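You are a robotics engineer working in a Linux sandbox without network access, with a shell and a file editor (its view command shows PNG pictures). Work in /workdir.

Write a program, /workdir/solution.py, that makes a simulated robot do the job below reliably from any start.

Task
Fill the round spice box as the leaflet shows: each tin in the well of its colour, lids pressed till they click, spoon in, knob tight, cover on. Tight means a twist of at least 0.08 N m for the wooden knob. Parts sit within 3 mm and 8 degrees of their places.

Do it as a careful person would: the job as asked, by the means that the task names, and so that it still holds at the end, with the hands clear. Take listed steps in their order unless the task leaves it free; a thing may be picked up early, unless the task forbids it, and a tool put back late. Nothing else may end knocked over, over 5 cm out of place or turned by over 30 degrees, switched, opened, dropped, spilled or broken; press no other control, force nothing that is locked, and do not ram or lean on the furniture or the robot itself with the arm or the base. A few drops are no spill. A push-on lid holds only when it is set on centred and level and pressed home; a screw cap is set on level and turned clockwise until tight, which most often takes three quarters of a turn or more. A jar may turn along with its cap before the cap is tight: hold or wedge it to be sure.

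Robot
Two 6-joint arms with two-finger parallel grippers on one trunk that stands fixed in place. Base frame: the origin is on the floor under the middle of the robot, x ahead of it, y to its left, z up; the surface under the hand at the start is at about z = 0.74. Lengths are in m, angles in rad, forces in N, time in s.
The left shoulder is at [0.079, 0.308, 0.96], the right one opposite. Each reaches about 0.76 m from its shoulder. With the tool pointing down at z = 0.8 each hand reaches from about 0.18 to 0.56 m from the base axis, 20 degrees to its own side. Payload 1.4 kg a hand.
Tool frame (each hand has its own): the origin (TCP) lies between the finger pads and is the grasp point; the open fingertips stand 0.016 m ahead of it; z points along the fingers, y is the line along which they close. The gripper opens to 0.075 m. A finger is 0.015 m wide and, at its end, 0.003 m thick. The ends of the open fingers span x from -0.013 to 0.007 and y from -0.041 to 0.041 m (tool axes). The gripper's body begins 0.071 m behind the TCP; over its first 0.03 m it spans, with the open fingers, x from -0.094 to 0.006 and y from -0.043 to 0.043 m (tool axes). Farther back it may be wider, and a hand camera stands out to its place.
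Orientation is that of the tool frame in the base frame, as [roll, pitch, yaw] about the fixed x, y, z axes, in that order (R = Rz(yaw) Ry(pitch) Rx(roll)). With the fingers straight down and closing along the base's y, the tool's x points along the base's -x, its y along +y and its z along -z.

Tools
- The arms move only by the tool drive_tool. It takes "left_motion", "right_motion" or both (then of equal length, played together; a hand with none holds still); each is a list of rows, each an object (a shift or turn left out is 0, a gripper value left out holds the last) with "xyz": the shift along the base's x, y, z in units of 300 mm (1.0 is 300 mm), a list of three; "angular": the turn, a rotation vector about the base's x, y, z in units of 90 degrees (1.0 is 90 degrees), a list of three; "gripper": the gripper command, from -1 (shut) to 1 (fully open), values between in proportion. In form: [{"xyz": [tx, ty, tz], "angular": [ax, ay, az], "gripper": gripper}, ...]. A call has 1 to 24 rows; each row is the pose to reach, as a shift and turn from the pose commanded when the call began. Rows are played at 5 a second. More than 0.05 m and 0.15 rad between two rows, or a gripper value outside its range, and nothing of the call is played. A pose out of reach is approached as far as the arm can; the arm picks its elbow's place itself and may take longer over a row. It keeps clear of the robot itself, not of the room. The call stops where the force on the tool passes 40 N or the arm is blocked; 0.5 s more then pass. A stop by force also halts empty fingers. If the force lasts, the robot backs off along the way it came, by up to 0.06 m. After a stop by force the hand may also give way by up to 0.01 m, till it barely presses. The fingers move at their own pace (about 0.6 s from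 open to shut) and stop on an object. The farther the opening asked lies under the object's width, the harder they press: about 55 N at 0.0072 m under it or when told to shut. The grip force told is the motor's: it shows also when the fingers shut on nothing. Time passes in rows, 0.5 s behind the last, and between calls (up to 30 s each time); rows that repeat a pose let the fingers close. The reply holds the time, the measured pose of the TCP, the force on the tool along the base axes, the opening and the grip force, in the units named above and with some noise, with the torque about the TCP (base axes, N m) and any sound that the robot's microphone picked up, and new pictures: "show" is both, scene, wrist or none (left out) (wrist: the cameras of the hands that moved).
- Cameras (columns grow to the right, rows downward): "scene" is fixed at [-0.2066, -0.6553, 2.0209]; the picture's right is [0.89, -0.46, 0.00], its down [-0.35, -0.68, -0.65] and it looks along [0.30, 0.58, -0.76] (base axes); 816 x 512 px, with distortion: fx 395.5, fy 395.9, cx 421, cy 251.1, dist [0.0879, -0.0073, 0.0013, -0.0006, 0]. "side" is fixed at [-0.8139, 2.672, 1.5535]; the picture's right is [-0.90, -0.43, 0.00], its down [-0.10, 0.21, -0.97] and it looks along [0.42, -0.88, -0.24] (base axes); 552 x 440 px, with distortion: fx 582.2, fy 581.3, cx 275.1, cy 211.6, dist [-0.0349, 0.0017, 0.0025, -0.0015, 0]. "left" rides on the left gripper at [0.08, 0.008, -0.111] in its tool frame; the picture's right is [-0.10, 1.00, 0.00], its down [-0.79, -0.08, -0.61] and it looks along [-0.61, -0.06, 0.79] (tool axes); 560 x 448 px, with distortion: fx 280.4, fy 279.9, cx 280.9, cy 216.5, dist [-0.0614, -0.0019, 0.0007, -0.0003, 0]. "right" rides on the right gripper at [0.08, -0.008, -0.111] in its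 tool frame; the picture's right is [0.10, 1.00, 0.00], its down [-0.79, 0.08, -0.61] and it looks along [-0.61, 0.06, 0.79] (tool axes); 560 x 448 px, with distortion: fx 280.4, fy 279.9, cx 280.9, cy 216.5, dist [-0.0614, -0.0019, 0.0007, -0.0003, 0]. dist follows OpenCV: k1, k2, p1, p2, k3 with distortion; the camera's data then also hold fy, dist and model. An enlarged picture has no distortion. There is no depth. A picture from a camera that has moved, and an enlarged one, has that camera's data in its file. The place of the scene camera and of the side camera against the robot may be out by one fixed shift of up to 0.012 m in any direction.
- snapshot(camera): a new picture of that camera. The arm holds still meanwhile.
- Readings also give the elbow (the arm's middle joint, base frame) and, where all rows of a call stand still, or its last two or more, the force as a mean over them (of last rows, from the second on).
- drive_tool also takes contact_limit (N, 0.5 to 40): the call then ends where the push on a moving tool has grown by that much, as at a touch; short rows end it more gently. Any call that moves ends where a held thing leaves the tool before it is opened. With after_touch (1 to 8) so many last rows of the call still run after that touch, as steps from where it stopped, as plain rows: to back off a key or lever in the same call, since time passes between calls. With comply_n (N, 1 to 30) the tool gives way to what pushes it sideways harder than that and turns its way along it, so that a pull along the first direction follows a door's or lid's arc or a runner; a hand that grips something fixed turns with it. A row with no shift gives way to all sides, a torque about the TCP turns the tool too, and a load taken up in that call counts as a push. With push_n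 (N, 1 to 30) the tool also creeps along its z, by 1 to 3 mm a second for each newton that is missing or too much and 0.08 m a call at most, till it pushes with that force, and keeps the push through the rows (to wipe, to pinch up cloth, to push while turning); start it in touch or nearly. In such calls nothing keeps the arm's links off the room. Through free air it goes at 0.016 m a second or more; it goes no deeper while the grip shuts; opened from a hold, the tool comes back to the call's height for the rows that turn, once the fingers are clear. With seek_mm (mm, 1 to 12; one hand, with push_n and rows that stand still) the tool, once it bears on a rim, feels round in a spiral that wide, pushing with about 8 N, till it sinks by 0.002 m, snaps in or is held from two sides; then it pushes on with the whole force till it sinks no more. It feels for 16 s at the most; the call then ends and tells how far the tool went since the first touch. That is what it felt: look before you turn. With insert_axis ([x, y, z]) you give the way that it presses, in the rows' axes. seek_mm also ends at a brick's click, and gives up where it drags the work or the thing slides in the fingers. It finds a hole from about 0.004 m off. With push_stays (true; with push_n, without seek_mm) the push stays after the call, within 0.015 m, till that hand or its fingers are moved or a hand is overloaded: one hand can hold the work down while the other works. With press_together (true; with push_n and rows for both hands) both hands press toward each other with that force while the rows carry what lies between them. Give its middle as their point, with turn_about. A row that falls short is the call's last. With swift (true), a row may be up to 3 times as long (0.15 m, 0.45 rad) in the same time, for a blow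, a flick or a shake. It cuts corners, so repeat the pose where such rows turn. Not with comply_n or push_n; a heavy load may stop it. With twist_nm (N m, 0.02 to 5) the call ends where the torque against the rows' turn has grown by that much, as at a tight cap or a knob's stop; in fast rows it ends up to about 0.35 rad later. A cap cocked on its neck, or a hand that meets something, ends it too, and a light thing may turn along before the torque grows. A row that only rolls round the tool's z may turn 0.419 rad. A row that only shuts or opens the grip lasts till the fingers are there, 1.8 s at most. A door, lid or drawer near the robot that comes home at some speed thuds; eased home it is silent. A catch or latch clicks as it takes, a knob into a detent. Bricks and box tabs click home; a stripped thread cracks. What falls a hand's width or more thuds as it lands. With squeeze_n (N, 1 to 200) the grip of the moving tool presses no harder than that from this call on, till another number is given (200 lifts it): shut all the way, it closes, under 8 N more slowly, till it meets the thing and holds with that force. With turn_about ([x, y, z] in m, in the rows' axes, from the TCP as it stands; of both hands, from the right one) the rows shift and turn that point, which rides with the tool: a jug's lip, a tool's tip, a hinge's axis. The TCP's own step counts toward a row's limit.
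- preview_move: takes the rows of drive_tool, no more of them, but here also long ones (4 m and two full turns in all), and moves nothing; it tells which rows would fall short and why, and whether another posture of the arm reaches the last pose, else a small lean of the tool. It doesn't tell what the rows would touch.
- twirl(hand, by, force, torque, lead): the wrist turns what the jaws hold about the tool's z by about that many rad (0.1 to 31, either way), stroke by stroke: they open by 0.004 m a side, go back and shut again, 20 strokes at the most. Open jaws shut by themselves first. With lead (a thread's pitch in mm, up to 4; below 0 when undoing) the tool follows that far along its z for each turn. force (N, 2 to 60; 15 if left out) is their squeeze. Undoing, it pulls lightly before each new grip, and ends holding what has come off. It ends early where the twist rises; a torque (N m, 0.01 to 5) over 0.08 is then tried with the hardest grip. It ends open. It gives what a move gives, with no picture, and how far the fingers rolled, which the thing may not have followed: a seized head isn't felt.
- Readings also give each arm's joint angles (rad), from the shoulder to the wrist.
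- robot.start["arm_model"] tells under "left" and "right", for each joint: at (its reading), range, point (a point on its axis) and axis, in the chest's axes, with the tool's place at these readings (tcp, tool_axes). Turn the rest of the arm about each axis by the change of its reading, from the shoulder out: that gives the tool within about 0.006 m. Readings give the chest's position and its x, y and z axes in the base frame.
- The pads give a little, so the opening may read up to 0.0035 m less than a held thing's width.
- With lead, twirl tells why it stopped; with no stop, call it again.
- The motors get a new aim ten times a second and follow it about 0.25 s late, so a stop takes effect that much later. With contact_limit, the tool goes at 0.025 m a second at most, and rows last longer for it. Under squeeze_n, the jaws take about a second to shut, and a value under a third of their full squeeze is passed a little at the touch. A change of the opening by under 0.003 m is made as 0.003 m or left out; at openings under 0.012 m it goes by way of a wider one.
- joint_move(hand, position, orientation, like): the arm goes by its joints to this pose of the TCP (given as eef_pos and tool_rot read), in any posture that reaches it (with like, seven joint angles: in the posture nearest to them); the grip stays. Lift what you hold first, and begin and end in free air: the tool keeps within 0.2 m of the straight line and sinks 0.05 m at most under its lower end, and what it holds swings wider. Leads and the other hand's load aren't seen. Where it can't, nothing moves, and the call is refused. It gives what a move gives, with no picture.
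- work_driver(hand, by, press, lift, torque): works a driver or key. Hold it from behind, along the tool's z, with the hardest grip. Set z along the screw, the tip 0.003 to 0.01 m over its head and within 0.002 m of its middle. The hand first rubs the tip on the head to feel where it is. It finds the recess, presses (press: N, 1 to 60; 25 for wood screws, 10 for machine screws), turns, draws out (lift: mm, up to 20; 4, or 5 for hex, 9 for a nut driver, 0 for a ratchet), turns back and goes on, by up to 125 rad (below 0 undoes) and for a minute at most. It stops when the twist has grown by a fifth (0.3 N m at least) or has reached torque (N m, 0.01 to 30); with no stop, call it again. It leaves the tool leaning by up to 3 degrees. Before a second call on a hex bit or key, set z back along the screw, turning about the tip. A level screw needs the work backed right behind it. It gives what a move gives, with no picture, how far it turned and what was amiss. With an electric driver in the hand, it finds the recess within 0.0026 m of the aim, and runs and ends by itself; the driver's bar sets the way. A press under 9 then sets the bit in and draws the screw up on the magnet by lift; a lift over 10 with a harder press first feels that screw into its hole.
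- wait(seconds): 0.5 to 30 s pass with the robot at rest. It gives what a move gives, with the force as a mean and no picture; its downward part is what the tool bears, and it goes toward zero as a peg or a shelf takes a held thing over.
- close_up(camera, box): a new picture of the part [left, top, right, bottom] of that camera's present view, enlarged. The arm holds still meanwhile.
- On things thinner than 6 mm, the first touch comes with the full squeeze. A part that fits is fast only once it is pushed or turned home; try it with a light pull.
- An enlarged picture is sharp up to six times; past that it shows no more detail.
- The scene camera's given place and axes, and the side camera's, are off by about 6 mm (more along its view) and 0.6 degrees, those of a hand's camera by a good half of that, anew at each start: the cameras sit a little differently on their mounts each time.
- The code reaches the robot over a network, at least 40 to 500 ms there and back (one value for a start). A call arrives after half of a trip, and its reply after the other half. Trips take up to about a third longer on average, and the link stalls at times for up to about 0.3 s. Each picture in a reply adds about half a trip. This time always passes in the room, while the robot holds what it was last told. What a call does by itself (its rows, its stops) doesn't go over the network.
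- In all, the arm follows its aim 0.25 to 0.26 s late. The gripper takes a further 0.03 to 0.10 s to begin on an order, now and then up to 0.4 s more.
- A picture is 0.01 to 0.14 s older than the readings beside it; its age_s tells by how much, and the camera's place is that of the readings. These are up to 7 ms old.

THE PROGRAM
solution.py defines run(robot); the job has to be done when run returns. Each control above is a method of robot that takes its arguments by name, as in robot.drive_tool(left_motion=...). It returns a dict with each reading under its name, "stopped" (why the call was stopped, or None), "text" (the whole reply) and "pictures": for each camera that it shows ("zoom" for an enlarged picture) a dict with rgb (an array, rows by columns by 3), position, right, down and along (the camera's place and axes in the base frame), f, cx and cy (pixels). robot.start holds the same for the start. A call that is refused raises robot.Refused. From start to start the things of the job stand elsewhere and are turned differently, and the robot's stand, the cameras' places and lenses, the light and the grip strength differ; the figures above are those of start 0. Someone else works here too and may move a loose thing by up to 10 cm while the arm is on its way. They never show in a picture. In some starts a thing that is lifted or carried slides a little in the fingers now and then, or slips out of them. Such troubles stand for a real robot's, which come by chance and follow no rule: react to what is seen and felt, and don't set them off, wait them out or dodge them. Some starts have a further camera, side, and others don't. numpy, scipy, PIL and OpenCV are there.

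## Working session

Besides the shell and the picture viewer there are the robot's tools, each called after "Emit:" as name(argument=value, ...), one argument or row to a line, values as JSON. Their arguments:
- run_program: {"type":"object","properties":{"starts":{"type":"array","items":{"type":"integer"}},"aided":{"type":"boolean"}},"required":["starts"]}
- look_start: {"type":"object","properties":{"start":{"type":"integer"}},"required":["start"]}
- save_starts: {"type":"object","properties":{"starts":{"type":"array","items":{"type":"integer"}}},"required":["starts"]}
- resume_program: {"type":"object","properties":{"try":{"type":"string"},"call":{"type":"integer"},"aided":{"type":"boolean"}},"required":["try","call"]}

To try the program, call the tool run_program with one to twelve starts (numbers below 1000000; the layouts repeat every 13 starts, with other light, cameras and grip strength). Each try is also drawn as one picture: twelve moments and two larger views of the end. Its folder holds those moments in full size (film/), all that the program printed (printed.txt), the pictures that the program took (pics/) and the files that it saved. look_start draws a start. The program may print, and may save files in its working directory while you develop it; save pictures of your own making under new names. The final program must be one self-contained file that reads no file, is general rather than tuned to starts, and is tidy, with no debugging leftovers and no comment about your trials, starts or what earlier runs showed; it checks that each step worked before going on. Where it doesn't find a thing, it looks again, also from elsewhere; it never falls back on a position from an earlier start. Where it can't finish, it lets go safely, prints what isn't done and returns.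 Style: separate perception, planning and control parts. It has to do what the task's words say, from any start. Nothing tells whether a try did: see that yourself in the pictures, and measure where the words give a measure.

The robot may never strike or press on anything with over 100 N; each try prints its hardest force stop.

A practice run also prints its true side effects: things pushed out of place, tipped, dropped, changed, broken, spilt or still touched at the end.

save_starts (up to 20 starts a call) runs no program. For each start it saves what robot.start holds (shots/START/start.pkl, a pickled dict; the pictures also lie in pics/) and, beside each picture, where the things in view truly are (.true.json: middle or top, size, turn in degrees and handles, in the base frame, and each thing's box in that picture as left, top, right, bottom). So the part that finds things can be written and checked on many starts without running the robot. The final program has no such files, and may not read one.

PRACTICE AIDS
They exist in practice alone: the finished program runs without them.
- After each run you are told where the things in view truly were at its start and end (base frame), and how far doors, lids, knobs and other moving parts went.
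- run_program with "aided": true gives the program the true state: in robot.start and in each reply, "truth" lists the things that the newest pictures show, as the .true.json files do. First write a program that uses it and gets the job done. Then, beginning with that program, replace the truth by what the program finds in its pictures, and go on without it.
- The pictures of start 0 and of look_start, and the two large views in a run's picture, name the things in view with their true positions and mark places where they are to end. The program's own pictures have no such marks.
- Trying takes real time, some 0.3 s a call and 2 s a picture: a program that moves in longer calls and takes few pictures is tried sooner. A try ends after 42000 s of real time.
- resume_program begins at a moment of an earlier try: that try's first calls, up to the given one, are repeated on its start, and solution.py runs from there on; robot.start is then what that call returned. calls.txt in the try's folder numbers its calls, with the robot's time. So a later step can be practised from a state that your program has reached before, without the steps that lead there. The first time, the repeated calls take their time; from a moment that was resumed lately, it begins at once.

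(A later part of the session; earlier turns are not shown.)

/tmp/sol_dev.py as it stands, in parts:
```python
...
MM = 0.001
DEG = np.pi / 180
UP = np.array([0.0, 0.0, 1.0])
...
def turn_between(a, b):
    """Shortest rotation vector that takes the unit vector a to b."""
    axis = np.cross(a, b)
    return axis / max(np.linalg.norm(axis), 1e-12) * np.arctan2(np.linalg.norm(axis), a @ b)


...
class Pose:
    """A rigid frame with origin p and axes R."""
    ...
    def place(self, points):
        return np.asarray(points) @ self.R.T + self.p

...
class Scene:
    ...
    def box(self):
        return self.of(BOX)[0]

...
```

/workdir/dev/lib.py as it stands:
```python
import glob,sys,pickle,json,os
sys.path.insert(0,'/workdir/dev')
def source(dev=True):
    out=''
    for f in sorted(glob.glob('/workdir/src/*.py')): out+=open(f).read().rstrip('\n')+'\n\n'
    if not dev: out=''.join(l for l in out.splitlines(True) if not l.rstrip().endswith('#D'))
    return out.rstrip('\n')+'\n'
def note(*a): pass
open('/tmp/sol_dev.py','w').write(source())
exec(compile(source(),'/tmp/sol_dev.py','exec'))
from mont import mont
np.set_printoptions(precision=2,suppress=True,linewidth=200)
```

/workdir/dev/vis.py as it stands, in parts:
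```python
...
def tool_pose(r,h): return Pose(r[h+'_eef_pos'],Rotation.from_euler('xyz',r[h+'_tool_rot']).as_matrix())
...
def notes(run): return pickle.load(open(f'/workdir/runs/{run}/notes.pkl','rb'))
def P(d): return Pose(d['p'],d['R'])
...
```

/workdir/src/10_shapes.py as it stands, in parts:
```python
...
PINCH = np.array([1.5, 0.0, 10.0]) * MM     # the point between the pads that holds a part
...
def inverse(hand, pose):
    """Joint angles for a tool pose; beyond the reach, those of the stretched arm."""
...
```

```bash
cd /workdir && cat > dev/log.py <<'E'
import sys; sys.path.insert(0,'/workdir/dev')
from vis import *
np.set_printoptions(precision=1,suppress=True,linewidth=220)
def f2(a): return np.array2string(np.array(a),precision=2,suppress_small=True,max_line_width=200)
def show(run,lo=0,hi=99999,tags=None):
    for n in notes(run):
        if not lo<=n[0]<=hi or (tags and n[1] not in tags): continue
        c,t,*a=n
        if t=='call':
            if tags: print(c,a[0],'t',a[2].get('time_s'),[l for l in a[2]['text'].split('\n') if not l.startswith(('left','right','chest','time'))])
        elif t in('look','calibrate'): pass
        elif t=='follow':
            if tags: print(c,t,a[0][0],f2(a[1]),a[2].astype(int),a[4])
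        elif t=='discover':
            if tags or a[4] is None: print(c,t,a[1],'%.2f'%a[2],a[3]['p']/MM,a[4] and a[4]['shape'])
        elif t=='scene':
            if tags: print(c,[(x['name'] or x['shape'],*(x['p']/MM).round().astype(int).tolist()) for x in a[0]])
        elif t=='plan': print(c,t,a[0]['name'] or a[0]['shape'],a[0]['p']/MM,a[1],'%.0f'%a[2],a[3] and a[3]['p']/MM)
        elif t in('inspect','held','base'):
            d=a[2]['p']-a[1]['p']; print(c,t,a[1]['name'] or a[1]['shape'],'m %.2f n %d'%(a[2]['match'],a[2]['count']),'d',d/MM,'lean',turn_between(UP,a[2]['R'][:,2])[:2]/DEG,'err',f2(a[2]['error']/MM))
        elif t=='gripped': print(c,t,a[0],'w %.1f'%(a[1]/MM),'pinch at',(P(a[2]).place(PINCH)-a[3]['p'])/MM,'q',(inverse(a[0],P(a[2]))/DEG).round())
        elif t=='jog': print(c,t,f2(a[1]),'->',f2(a[2]))
        else: print(c,t,*a)
if __name__=='__main__':
    a=sys.argv; show(a[1],int(a[2]) if a[2:] else 0,int(a[3]) if a[3:] else 99999,a[4].split(',') if a[4:] else None)
E
python dev/log.py 013_start0; python dev/log.py 013_start0 0 999 scene
```

```text
44 discover tin 0.49 [510.3 233.3 743. ] None
47 discover lid 0.47 [673.4 345.8 743. ] None
50 discover tin 0.44 [517.5 214.6 743. ] None
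69 discover spoon holder 0.45 [173.  170.9 743. ] None
85 plan turmeric [459.1 418.6 741.6] left 15 None
88 inspect turmeric m 0.84 n 192 d [-4.   2.6 -0.9] lean [1.3 0.8] err [0.13 0.07 0.18]
89 correct left [-0.1  1.2  0.4 -0.1 -0.1  0.4]
90 gripped left w 49.3 pinch at [-0.6 -1.7 31.4] q [16. 39. 99. 28. -2. -3.]
93 held turmeric m 0.83 n 246 d [-0.5  0.4  0.7] lean [-0.2  0.5] err [0.06 0.06 0.08]
93 base box m 0.88 n 877 d [1.9 1.9 0.5] lean [-0.1 -0.1] err [0.03 0.04 0.06]
95 base box m 0.87 n 773 d [-2.7 -2.8 -0.1] lean [-0.2  0.1] err [0.04 0.04 0.06]
95 correct left [-0.  -3.4  0.  -0.1  0.1 -0. ]
96 jog [ 0.    0.    0.   -0.44  0.   -3.14] -> [-0.06 -0.07  0.14 -1.32  0.04 -3.82]
97 base box m 0.88 n 821 d [ 0.6 -0.   0.6] lean [-0.2 -0. ] err [0.04 0.04 0.06]
97 correct left [-2.2  2.8 -0.   1.4  0.4 -0. ]
98 jog [0.   0.   0.   0.7  0.   1.29] -> [-0.02 -0.04  0.1   0.87  0.07  1.7 ]
99 base box m 0.88 n 787 d [-0.2 -0.5 -0.1] lean [-0.3  0. ] err [0.04 0.04 0.06]
99 correct left [ 0.5 -1.5  0.   0.4 -0.1  0. ]
100 jog [ 0.    0.    0.   -0.26  0.   -1.23] -> [-0.1   0.    0.09 -0.86 -0.03 -1.53]
101 base box m 0.88 n 806 d [0.4 0.2 0.3] lean [-0.3 -0. ] err [0.04 0.04 0.06]
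101 correct left [-1.5  1.9 -0.   1.2  0.3 -0. ]
102 jog [0.   0.   0.   0.49 0.   1.01] -> [-0.04  0.15 -0.27  0.55 -0.08  1.12]
103 base box m 0.87 n 796 d [-0.2 -0.3 -0.1] lean [-0.3  0.1] err [0.04 0.04 0.06]
103 correct left [-0.9  0.1 -0.   0.7  0.2 -0. ]
104 jog [ 0.    0.    0.    0.16  0.   -0.81] -> [ 0.03  0.03 -0.04  0.1   0.04 -0.85]
105 base box m 0.87 n 792 d [ 0.2  0.4 -0. ] lean [-0.2  0. ] err [0.04 0.04 0.06]
105 correct left [-0.2  0.6 -0.   0.9 -0.  -0. ]
106 jog [0.   0.   0.   0.11 0.   0.81] -> [-0.03 -0.02  0.05 -0.05  0.08  0.85]
107 base box m 0.86 n 792 d [-0.2 -0.3  0. ] lean [-0.3  0.1] err [0.04 0.04 0.06]
107 correct left [-0.7  0.  -0.   0.7  0.1 -0. ]
108 jog [ 0.    0.    0.    0.11  0.   -0.74] -> [-0.02 -0.05  0.06  0.23 -0.03 -0.68]
109 base box m 0.86 n 786 d [0.2 0.2 0.1] lean [-0.2  0. ] err [0.04 0.04 0.06]
109 correct left [ 0.7 -0.4 -0.   0.7 -0.2  0. ]
110 jog [ 0.    0.    0.   -0.15  0.    0.54] -> [ 0.01 -0.    0.05 -0.29 -0.02  0.5 ]
111 dipped [-0.8  0.6 19.8]
112 lowered [-0.   0.3  0.2]
115 plan mint [263.5 -64.9 739.4] left 15 None
118 inspect mint m 0.83 n 188 d [ 1.8 -5.2  2.8] lean [-0.5  0.4] err [0.08 0.13 0.17]
119 correct left [ 0.3  2.1 -3.   0.6  0.3  0.1]
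120 jog [ 0.    0.44  0.    0.   -0.74  0.  ] -> [-0.07  0.14 -0.03  0.07 -1.09 -0.01]
120 correct left [-1.4  0.6 -2.1  0.1  0.9 -0.1]
121 jog [ 0.    0.31  0.    0.    0.   -0.93] -> [-0.03  0.51  0.13 -0.09  0.02 -0.75]
121 correct left [ 0.1 -0.9  2.  -0.3  0.4 -0.8]
122 jog [ 0.   -0.27  0.    0.    0.   -0.37] -> [ 0.03 -0.13 -0.18  0.15 -0.03 -0.3 ]
122 correct left [-0.2  0.   0.4 -0.1  0.4 -1.1]
123 gripped left w 48.6 pinch at [ 0.5  0.3 33.6] q [-61.  39.  97.  29.  -0.  -2.]
126 held mint m 0.89 n 208 d [0.  0.2 0.9] lean [-1.6 -3. ] err [0.12 0.05 0.1 ]
126 base box m 0.89 n 619 d [-1.9  0.3 -1.3] lean [0. 0.] err [0.06 0.04 0.14]
128 base box m 0.85 n 592 d [ 1.6  2.6 -0. ] lean [0.2 0.1] err [0.06 0.03 0.11]
128 correct left [ 0.7  1.3 -2.6  0.5  0.3  0. ]
129 jog [ 0.    0.3   0.   -0.29  0.    2.01] -> [ 0.11  0.03 -0.21 -0.09 -0.02  2.61]
130 base box m 0.87 n 560 d [ 0.5 -0.9  0.5] lean [0.2 0. ] err [0.06 0.03 0.11]
130 correct left [-0.6 -0.5 -2.8 -0.   0.5  0. ]
131 jog [ 0.    0.23  0.    0.    0.   -1.29] -> [-0.01 -0.07 -0.26  0.12 -0.12 -1.47]
132 base box m 0.86 n 577 d [-0.2  0.8  0. ] lean [ 0.2 -0. ] err [0.06 0.03 0.11]
132 correct left [-1.2  1.4 -4.5  0.4  0.6  0. ]
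133 jog [0.   0.51 0.   0.   0.   0.98] -> [ 0.08 -0.07  0.54 -0.3   0.11  1.1 ]
134 base box m 0.88 n 550 d [-0.  -0.5  0.1] lean [ 0.2 -0. ] err [0.06 0.03 0.12]
134 correct left [-0.6 -0.1 -2.7  0.1  0.5  0. ]
135 jog [ 0.    0.24  0.    0.    0.   -0.85] -> [ 0.    0.29 -0.36  0.17 -0.02 -0.78]
136 base box m 0.84 n 571 d [-0.   0.7 -0.1] lean [0.3 0. ] err [0.06 0.03 0.11]
136 correct left [-0.4  0.7 -1.9  0.2  0.5  0. ]
137 jog [0.   0.21 0.   0.   0.   0.71] -> [ 0.1  -0.    0.12 -0.12 -0.03  0.48]
138 base box m 0.89 n 552 d [ 0.1 -0.8  0.3] lean [ 0.1 -0. ] err [0.06 0.03 0.11]
138 correct left [-0.6  0.2 -1.1  0.1  0.4  0. ]
139 jog [0.   0.16 0.   0.   0.   0.  ] -> [-0.08  0.68 -0.18  0.07 -0.04 -0.07]
140 base box m 0.87 n 549 d [ 0.2 -0.2  0.1] lean [ 0.1 -0. ] err [0.06 0.03 0.11]
140 correct left [-0.  -0.2  0.7 -0.2 -0.1 -0. ]
141 dipped [-0.6  0.6 17.5]
142 lowered [ 0.4 -1.3  1.4]
145 plan cumin [631.4 583.2 735.7] left 40 [455.1 421.1 740.6]
85 [('box', 455, -10, 740), ('leaflet', 633, -24, 740), ('cover', 479, -244, 747), ('mint', 264, -65, 739), ('lid', 328, -321, 746), ('spoon holder', 442, -381, 744), ('coriander', 632, 302, 741), ('chili', 292, 618, 743), ('lid', 382, 143, 741), ('lid', 287, 241, 745), ('lid', 540, 275, 745), ('lid', 368, -539, 740), ('knob', 278, -458, 739), ('mustard', 461, 335, 742), ('lid', 383, 252, 742), ('turmeric', 459, 419, 742), ('lid', 559, 422, 742), ('salt', 435, 551, 740), ('cumin', 631, 583, 736)]
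```

```bash
cd /workdir && cat > dev/play.py <<'E'
import sys; sys.path.insert(0,'/workdir/dev')
from vis import *
N=notes(sys.argv[1]); E=[n for n in N if n[1]=='calibrate'][-1][5]; last=None; reply=None; hand=None
for n in N:
    if n[1]=='call' and n[2]=='drive_tool': reply=n[4]; hand=[k for k in n[3] if k.endswith('motion')][0][:-7]
    if n[1]=='held': last=None
    if n[1]=='base' and n[3]['shape']=='box':
        q=inverse(hand,tool_pose(reply,hand)); qr=np.array(reply[hand+'_joint angles'])[[0,1,3,4,5,6]]; tool=Pose(*n[2]['tool']); seen=tool.inverse()@P(n[4])
        if last is None: box=P(n[4]); q0=q; link0=inverse(hand,tool); print()
        link=inverse(hand,box@seen.inverse())
        if last is not None: print(n[0],'motor',(q-last[0])/DEG,'link-motor',(link-link0-q+q0)/DEG,'model',(inverse(hand,tool)-link0-q+q0)[[0,4,5]]/DEG)
        last=q,link
E
python dev/play.py 013_start0; python dev/log.py 013_start0 91 128 follow
```

```text
95 motor [ 1.02  1.12  2.11 -3.53 -0.57  0.76] link-motor [ 0.   -0.06  0.09 -0.15  0.22  0.07] model [-0.36  0.36 -0.  ]
97 motor [-0.06 -0.07  0.14 -1.32  0.04 -3.82] link-motor [ 0.06  0.02  0.09 -0.11  0.16  0.04] model [-0.3   0.32  0.36]
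99 motor [-0.02 -0.04  0.1   0.87  0.07  1.7 ] link-motor [ 0.08  0.06 -0.01  0.01  0.07  0.16] model [-0.28  0.25 -0.  ]
101 motor [-0.1   0.    0.09 -0.86 -0.03 -1.53] link-motor [ 0.18  0.04  0.08 -0.07  0.1   0.14] model [-0.18  0.28  0.36]
103 motor [-0.04  0.15 -0.27  0.55 -0.08  1.12] link-motor [ 0.21 -0.09  0.31 -0.23  0.19  0.14] model [-0.14  0.36 -0.  ]
105 motor [ 0.03  0.03 -0.04  0.1   0.04 -0.85] link-motor [ 0.18 -0.11  0.35 -0.28  0.15  0.08] model [-0.18  0.32  0.36]
107 motor [-0.03 -0.02  0.05 -0.05  0.08  0.85] link-motor [ 0.21 -0.1   0.33 -0.26  0.08  0.07] model [-0.14  0.24 -0.  ]
109 motor [-0.02 -0.05  0.06  0.23 -0.03 -0.68] link-motor [ 0.23 -0.03  0.22 -0.18  0.11  0.18] model [-0.13  0.27  0.36]

128 motor [-0.57  3.13  2.29 -2.29  0.6  -0.26] link-motor [ 0.08 -0.17  0.34 -0.3  -0.2   0.01] model [ 0.36 -0.36  0.  ]
130 motor [ 0.11  0.03 -0.21 -0.09 -0.02  2.61] link-motor [-0.01 -0.26  0.64 -0.46 -0.12 -0.  ] model [ 0.25 -0.34 -0.36]
132 motor [-0.01 -0.07 -0.26  0.12 -0.12 -1.47] link-motor [-0.01 -0.13  0.4  -0.32 -0.01 -0.  ] model [ 0.26 -0.22  0.  ]
134 motor [ 0.08 -0.07  0.54 -0.3   0.11  1.1 ] link-motor [-0.08 -0.1   0.34 -0.31 -0.1  -0.06] model [ 0.18 -0.33 -0.36]
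136 motor [ 0.    0.29 -0.36  0.17 -0.02 -0.78] link-motor [-0.1  -0.28  0.66 -0.51 -0.12 -0.08] model [ 0.17 -0.31 -0.  ]
138 motor [ 0.1  -0.    0.12 -0.12 -0.03  0.48] link-motor [-0.2  -0.11  0.41 -0.36 -0.07 -0.03] model [ 0.08 -0.27 -0.36]
140 motor [-0.08  0.68 -0.18  0.07 -0.04 -0.07] link-motor [-0.12 -0.14  0.49 -0.38 -0.03  0.04] model [ 0.15 -0.23 -0.29]
91 follow l [-0.    0.16  0.04 -0.3  -0.26 -0.  ] [ 1 -1 -1  1 -1  1] [ 0.3  0.9 -1.1]
92 follow l [-0.5  -0.25  0.7  -0.36  0.35  0.1 ] [-1  1  1 -1  1  1] [-4.4 -3.3 -1. ]
94 follow l [-0.12  0.05  0.3  -0.29 -0.02 -0.1 ] [ 1  1  1 -1 -1  1] [-1.1 -0.6 -1.7]
111 follow l [-0.   -0.15 -0.16  0.2  -0.   -0.  ] [0 1 0 0 0 0] [ 0.3 -0.2  1.9]
112 follow l [ 0.2  -0.39  0.22  0.05  0.44  0.1 ] [-1  1  1 -1 -1  0] [0.1 0.6 2.2]
115 follow l [ 0.    0.29 -0.48  0.53 -0.   -0.  ] [ 0 -1 -1  1  0  0] [-0.4  0.3 -0.4]
117 follow l [-0.37  1.   -0.04  0.46 -0.25 -0.09] [-1  1  1 -1 -1 -1] [-3.9  2.8 -6.8]
119 follow l [-0.18 -0.53  0.2  -0.32 -0.02 -0.04] [ 1  1  1 -1  1 -1] [-0.3 -2.   3. ]
124 follow l [ 0.    0.19 -0.5   0.31  0.   -0.  ] [ 0 -1 -1  1  0  0] [ 0.7 -1.2  0.7]
125 follow l [ 0.31 -2.76  0.76 -1.17 -0.27 -0.23] [ 1 -1  1 -1 -1 -1] [ 8.  -0.9 21.4]
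127 follow l [ 0.22  0.11 -0.78  0.3   0.15  0.22] [-1  1  1 -1  1 -1] [2.6 0.4 2.6]
```

```bash
cd /workdir && ls && wc -l src/*.py dev/*.py && cat src/00_head.py src/10_shapes.py
```

```text
dev
pics
runs
shots
solution.py
src
start0
v
   100 src/00_head.py
   224 src/10_shapes.py
   277 src/20_fit.py
   155 src/22_find.py
   292 src/30_plan.py
   252 src/40_arm.py
   134 src/45_crew.py
   156 src/50_job.py
    13 dev/aimlog.py
    43 dev/base.py
    38 dev/boxfit.py
    10 dev/build.py
    29 dev/cal.py
    30 dev/chain.py
    53 dev/ev.py
    27 dev/fing.py
    19 dev/fric.py
    36 dev/hook.py
    14 dev/kin.py
    12 dev/lib.py
    25 dev/log.py
    19 dev/map.py
    47 dev/meas.py
    12 dev/mont.py
    23 dev/plant.py
    12 dev/play.py
    46 dev/refine.py
    36 dev/stiff.py
    28 dev/vis.py
    24 dev/x_dither.py
     6 dev/x_job.py
    11 dev/x_survey.py
  2203 total
"""Fill the round spice box: tins, lids, spoon, knob, cover.

The file has four parts.  Geometry holds the known shapes of the parts and of the robot.
Perception finds those shapes in the hand cameras' pictures.  Planning chooses hands, grasps
and paths.  Control moves the soft arms, and does and checks each step of the job.
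"""
import math
from dataclasses import dataclass
from functools import cache, cached_property
from itertools import product

import cv2
import numpy as np
from scipy.optimize import least_squares, linear_sum_assignment
from scipy.spatial import ConvexHull
from scipy.spatial.transform import Rotation

MM = 0.001
DEG = np.pi / 180
UP = np.array([0.0, 0.0, 1.0])


# ======================================================================================
# Geometry
# ======================================================================================

def turn(vector):
    """Rotation matrix of a rotation vector."""
    return cv2.Rodrigues(np.array(vector, float))[0]


def turn_of(matrix):
    """Rotation vector of a rotation matrix."""
    return Rotation.from_matrix(matrix).as_rotvec()


def turn_between(a, b):
    """Shortest rotation vector that takes the unit vector a to b."""
    axis = np.cross(a, b)
    return axis / max(np.linalg.norm(axis), 1e-12) * np.arctan2(np.linalg.norm(axis), a @ b)


def wrap(angle):
    return (angle + np.pi) % (2 * np.pi) - np.pi


def heading(vector):
    return np.arctan2(vector[1], vector[0])


def level(angle):
    """Horizontal unit vector of that heading."""
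    return np.array([np.cos(angle), np.sin(angle), 0.0])


def apart(a, b):
    """Horizontal distance."""
    return np.hypot(a[0] - b[0], a[1] - b[1])


class Pose:
    """A rigid frame with origin p and axes R."""

    def __init__(self, p=(0.0, 0.0, 0.0), R=np.eye(3)):
        self.p, self.R = np.array(p, float), np.array(R, float)

    def __matmul__(self, other):
        return Pose(self.p + self.R @ other.p, self.R @ other.R)

    def inverse(self):
        return Pose(-self.p @ self.R, self.R.T)

    def place(self, points):
        return np.asarray(points) @ self.R.T + self.p

    def local(self, points):
        return (np.asarray(points) - self.p) @ self.R

    def moved(self, shift, rotation=(0.0, 0.0, 0.0)):
        """Shifted, and turned about its own origin."""
        return Pose(self.p + shift, turn(rotation) @ self.R)

    def raised(self, height):
        return Pose(self.p + height * UP, self.R)

    def toward(self, other, share):
        return self.moved(share * (other.p - self.p), share * turn_of(other.R @ self.R.T))

    @property
    def axis(self):
        return self.R[:, 2]

    @property
    def lean(self):
        return np.arccos(np.clip(self.R[2, 2], -1, 1))

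    @property
    def yaw(self):
        return heading(self.R[:, 0])


def table(rows, columns):
    """Rows of lengths in mm as an array in m."""
    return np.array(rows, float).reshape(-1, columns) * MM


class Shape:
    """A kind of part, in a frame at the middle of its foot with z up.  Lengths are given in mm.

    solids, clear: opaque and clear tubes (x, y, inner radius, outer radius, bottom, top)
    rings: level circles that show as edges (x, y, radius, z)
    walls: upright cylinders whose sides show as edges (x, y, radius, bottom, top)
    discs: upright circles that face along y (radius, y, z)
    """

    def __init__(self, name, solids, rings, walls=(), clear=(), discs=(), has_yaw=False):
        self.name, self.has_yaw = name, has_yaw
        self.solids = table(solids, 6)
        self.bulk = np.vstack([self.solids, table(clear, 6)])
        self.rings, self.walls, self.discs = table(rings, 4), table(walls, 5), table(discs, 3)
        self.radius = np.max(np.hypot(*self.bulk[:, :2].T) + self.bulk[:, 3])
        self.height = self.bulk[:, 5].max()

    def edges(self, eye, spacing):
        """Points on the edges as seen from eye, and the edges' directions there."""
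        points, along = [], []
        circles = [((x, y, z), r, np.eye(3)[:2]) for x, y, r, z in self.rings]
        circles += [((0, y, z), r, np.eye(3)[::2]) for r, y, z in self.discs]
        for centre, radius, axes in circles:
            count = max(12, int(2 * np.pi * radius / spacing))
            angle = 2 * np.pi * np.arange(count) / count
            points.append(centre + radius * np.c_[np.cos(angle), np.sin(angle)] @ axes)
            along.append(np.c_[-np.sin(angle), np.cos(angle)] @ axes)
        for x, y, radius, bottom, top in self.walls:
            to_eye = eye - (x, y, 0)
            spread = np.arccos(min(1.0, radius / max(np.hypot(*to_eye[:2]), 1e-6)))
            count = max(2, int((top - bottom) / spacing))
            heights = bottom + (top - bottom) * (np.arange(count) + 0.5) / count
            for side in (-1, 1) if spread > 0.3 else ():
                foot = (x, y, 0) + radius * level(heading(to_eye) + side * spread)
                points.append(foot + heights[:, None] * UP)
                along.append(np.tile(UP, (count, 1)))
        return np.vstack(points), np.vstack(along)

    @cached_property
    def skin(self):
        """Points on the outside, for checks of clearance."""
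        points = []
        for x, y, _, radius, bottom, top in self.bulk:
            angle = np.linspace(0, 2 * np.pi, int(8 + radius / (1.5 * MM)), endpoint=False)
            points += [np.c_[x + radius * np.cos(angle), y + radius * np.sin(angle), z + 0 * angle]
                       for z in (bottom, top)]
        return np.vstack(points)


WELLS = [(0.0, 0.0)] + [tuple(58 * level(a * DEG)[:2]) for a in range(30, 360, 60)]
SPOON_HOLE = (-75.5, 0.0)

BOX = Shape(
    "box",
    solids=[(0, 0, 0, 94.5, 0, 6), (0, 0, 84, 95, 0, 22), (0, 0, 85, 88.5, 0, 29.7)]
    + [(*w, 25.5, 32, 0, 28.5) for w in WELLS] + [(*w, 27, 31, 0, 30) for w in WELLS],
    rings=[(0, 0, 94.4, 0), (0, 0, 94.8, 21.9), (0, 0, 88.55, 21.95), (0, 0, 88.45, 29.65),
           (*SPOON_HOLE, 5, 28.5), (*SPOON_HOLE, 6.6, 30)]
    + [(*w, r, z) for w in WELLS for r, z in ((25.45, 28.45), (27, 30), (23, 6.3))],
    walls=[(0, 0, 95, 0, 22)], has_yaw=True)
TIN = Shape(
    "tin",
    solids=[(0, 0, 23.2, 25, 0, 41.8), (0, 0, 0, 24, 0, 28)],
    rings=[(0, 0, 24.6, 41.8), (0, 0, 23.2, 41.85), (0, 0, 24.95, 0.7)],
    walls=[(0, 0, 25, 1, 41)])
LID = Shape(
    "lid",
    solids=[(0, 0, 0, 7.5, 8, 20.5), (0, 0, 0, 6, 8, 22)], clear=[(0, 0, 0, 25.5, 0, 8)],
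    rings=[(0, 0, 25.5, 8), (0, 0, 25.5, 5), (0, 0, 20.5, 0), (0, 0, 7.5, 8.05),
           (0, 0, 7.47, 20.45), (0, 0, 6, 22)],
    walls=[(0, 0, 7.45, 8, 20.5)])
KNOB = Shape(
    "knob",
    solids=[(0, 0, 0, 11.6, 0, 16), (0, 0, 0, 15, 15.8, 26), (0, 0, 0, 11, 26, 30)],
    rings=[(0, 0, 11.5, 0.2), (0, 0, 15, 15.9), (0, 0, 15, 25.9), (0, 0, 11, 30)],
    walls=[(0, 0, 11.6, 0, 15), (0, 0, 15, 16, 26)])
COVER = Shape(
    "cover",
    solids=[(0, 0, 91.2, 95, 0, 49.5), (0, 0, 0, 9, 49.5, 50.7), (0, 0, 0, 2.7, 49.5, 61.7)],
    clear=[(0, 0, 0, 91, 46, 49.5)],
    rings=[(0, 0, 95, 0.3), (0, 0, 94.8, 49.4), (0, 0, 91.2, 49.7), (0, 0, 89.8, 0.6),
           (0, 0, 8.95, 50.7), (0, 0, 3, 51.1), (0, 0, 1.9, 61.7)],
    walls=[(0, 0, 95, 0, 49), (0, 0, 2.95, 51, 61)])
HOLDER = Shape(
    "spoon holder",
    solids=[(0, 0, 5.3, 15, 0, 19.8), (0, 0, 0, 4.5, 0, 50)],
    rings=[(0, 0, 15, 0), (0, 0, 14.7, 19.9), (0, 0, 5.2, 19.6)],
    walls=[(0, 0, 15, 0, 20)])
SPOON = Shape(
    "spoon",
    solids=[(0, 0, 0, 4.5, 0, 42.5)], clear=[(0, 0, 0, 8, 42.5, 59)],
    rings=[(0, 0, 4.2, 0.3)], walls=[(0, 0, 4.5, 1, 42)], discs=[(8.2, 1.8, 50.4)], has_yaw=True)
LEAFLET = Shape(
    "leaflet", rings=[],
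    solids=[(x, y, 0, 24, 0, top) for x, top in ((18, 90), (48, 200), (80, 300))
            for y in range(-195, 196, 30)])
PARTS = {COVER: 1, TIN: 7, HOLDER: 1, KNOB: 1, LID: 7}    # what is to be found, large things first

# Where parts belong, each in the frame of what takes it.
WELL_SEATS = [Pose(np.r_[well, 6] * MM) for well in WELLS]
LID_SEAT = Pose(37 * MM * UP)
SPOON_SEAT = Pose(np.r_[SPOON_HOLE, 6] * MM, turn(90 * DEG * UP))
KNOB_SEAT = Pose(51 * MM * UP)
COVER_SEAT = Pose(22 * MM * UP)


@dataclass(eq=False)
class Thing:
    """A part and where it is believed to be."""
    shape: Shape
    pose: Pose
    name: str = ""
    colour: np.ndarray = None
    seat: "Thing" = None        # what it has been fitted to

    def __str__(self):
        return self.name or self.shape.name

    def tubes(self, rows):
        """The given tubes of its shape where they stand, taken as upright."""
        bottom = self.pose.place(rows[:, [0, 1, 4]])
        top = self.pose.place(rows[:, [0, 1, 5]])
        return np.c_[(bottom[:, :2] + top[:, :2]) / 2, rows[:, 2:4], bottom[:, 2], top[:, 2]]


# The gripper, in the tool frame.  A finger is given by cuts across it: z, x of its far edge, and
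# its thickness; its edge on the camera's side is straight.
FINGER_FRONT = 6.5 * MM
FINGER_CUTS = table([(16, -6, 2.7), (-12, -30, 7.4), (-30, -46, 15), (-42, -62, 21), (-53, -94, 27),
                     (-71, -94, 30)], 3)
FINGER_OUTLINE = table([(6.5, 14.9, -30), (6.5, 7.4, -12.2), (6, 2.7, 15.6), (6, 0, 15.6),
                        (-5.6, -0.15, 15.3), (-27, 0.3, -9.6)], 3)
PALM = table([(-94, 6, -43, 43, -95, -71), (-72, -14, -30, 30, -200, -95)], 6)
CAMERA_ARM = table([(-14, 70, -14, 14, -119, -107), (66, 92, -20, 20, -126, -99)], 6)
LENS = np.array([0.081, 0.0, -0.111])
PINCH = np.array([1.5, 0.0, 10.0]) * MM     # the point between the pads that holds a part
OPEN = 75 * MM
DOWN = np.diag([-1.0, 1.0, -1.0])


def finger_corners(width, side, cuts):
    return np.array([(x, side * (width / 2 + y), z) for z, far, thick in cuts
                     for x in (FINGER_FRONT, far) for y in (0, thick)])


@cache
def gripper_hulls(width):
    """The gripper as convex pieces, each as the planes that bound it."""
    pieces = [finger_corners(width, side, cuts) for side in (-1, 1)
              for cuts in (FINGER_CUTS[:2], FINGER_CUTS[1:4], FINGER_CUTS[3:])]
    pieces += [list(product(*block.reshape(3, 2))) for block in PALM]
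    return [np.unique(ConvexHull(piece).equations.round(6), axis=0) for piece in pieces]


@cache
def gripper_skin(width):
    """Points on the gripper's outside: those of the fingertips, and those of the rest."""
    points = []
    for z in np.r_[16:-10:-4, -14:-72:-8] * MM:
        far, thick = (np.interp(-z, -FINGER_CUTS[:, 0], FINGER_CUTS[:, k]) for k in (1, 2))
        for x in np.linspace(far, FINGER_FRONT, 5 if z > -10 * MM else 8):
            points += [(x, side * (width / 2 + y), z) for side in (-1, 1) for y in (0, thick)]
    for block in np.vstack([PALM, CAMERA_ARM]):
        points += product(*(np.linspace(a, b, 2 + int((b - a) / (25 * MM)))
                            for a, b in block.reshape(3, 2)))
    return np.array(points)


# The arms.  Joints: heading, shoulder, elbow, wrist pitch, wrist yaw, roll.
ARM_BASE = {"left": np.array([0.06, 0.3, 0.96]), "right": np.array([0.06, -0.3, 0.96])}
SHOULDER, UPPER_ARM, FOREARM, WRIST, ELBOW_CRANK = 0.02, 0.264, 0.2523, 0.0741, 0.2402
TCP_FROM_WRIST = np.array([0.044, 0.0, 0.166])
JOINT_LOW = np.array([-2.5, -1.536, ELBOW_CRANK, -1.536, -1.536, -2.059])
JOINT_HIGH = np.array([2.5, 2.059, 3.054, 1.536, 1.536, 2.059])
JOINT_RESERVE = np.array([5, 5, 17, 5, 5, 6]) * DEG
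STAND_FRONT, STAND_SIDE, STAND_TOP = 0.156, 0.445, 0.855
COUNTER = 0.74


def arm_chain(hand, q):
    """A point on each joint's axis, the axes, and the pose of the tool."""
    out, side = level(q[0]), level(q[0] + np.pi / 2)
    points = [ARM_BASE[hand], ARM_BASE[hand] + SHOULDER * out]
    pitch = q[1] + q[2] + q[3]
    for length, angle in ((UPPER_ARM, q[1]), (FOREARM, q[1] + q[2] - ELBOW_CRANK), (WRIST, pitch)):
        points.append(points[-1] + length * (np.sin(angle) * out + np.cos(angle) * UP))
    wrist = turn(pitch * side) @ turn(q[0] * UP)
    R = wrist @ turn((q[4], 0, 0)) @ turn(q[5] * UP)
    return (np.array(points + points[-1:]), np.array([UP, side, side, side, wrist[:, 0], R[:, 2]]),
            Pose(points[-1] + R @ TCP_FROM_WRIST, R))


def forward(hand, q):
    return arm_chain(hand, q)[2]


def jacobian(hand, q, point):
    """Shift of a point that rides with the tool, and its turn, for each joint."""
    points, axes, _ = arm_chain(hand, q)
    return np.vstack([np.cross(axes, point - points).T, axes.T])


def inverse(hand, pose):
    """Joint angles for a tool pose; beyond the reach, those of the stretched arm."""
    x, y, z = pose.p - pose.R @ TCP_FROM_WRIST - ARM_BASE[hand]
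    course = math.atan2(y, x)
    out = math.cos(course) * pose.R[0] + math.sin(course) * pose.R[1]
    side = math.cos(course) * pose.R[1] - math.sin(course) * pose.R[0]
    pitch = math.atan2(out[2], pose.R[2, 2]) % (2 * np.pi)
    r = math.hypot(x, y) - SHOULDER - WRIST * math.sin(pitch)
    z -= WRIST * math.cos(pitch)
    cosine = (r * r + z * z - UPPER_ARM ** 2 - FOREARM ** 2) / (2 * UPPER_ARM * FOREARM)
    bend = math.acos(max(-1.0, min(1.0, cosine)))
    shoulder = math.atan2(r, z) - math.atan2(FOREARM * math.sin(bend),
                                             UPPER_ARM + FOREARM * math.cos(bend))
    elbow = bend + ELBOW_CRANK
    return np.array([course, shoulder, elbow, pitch - shoulder - elbow,
                     -math.asin(max(-1.0, min(1.0, side[2]))), math.atan2(side[0], side[1])])
```

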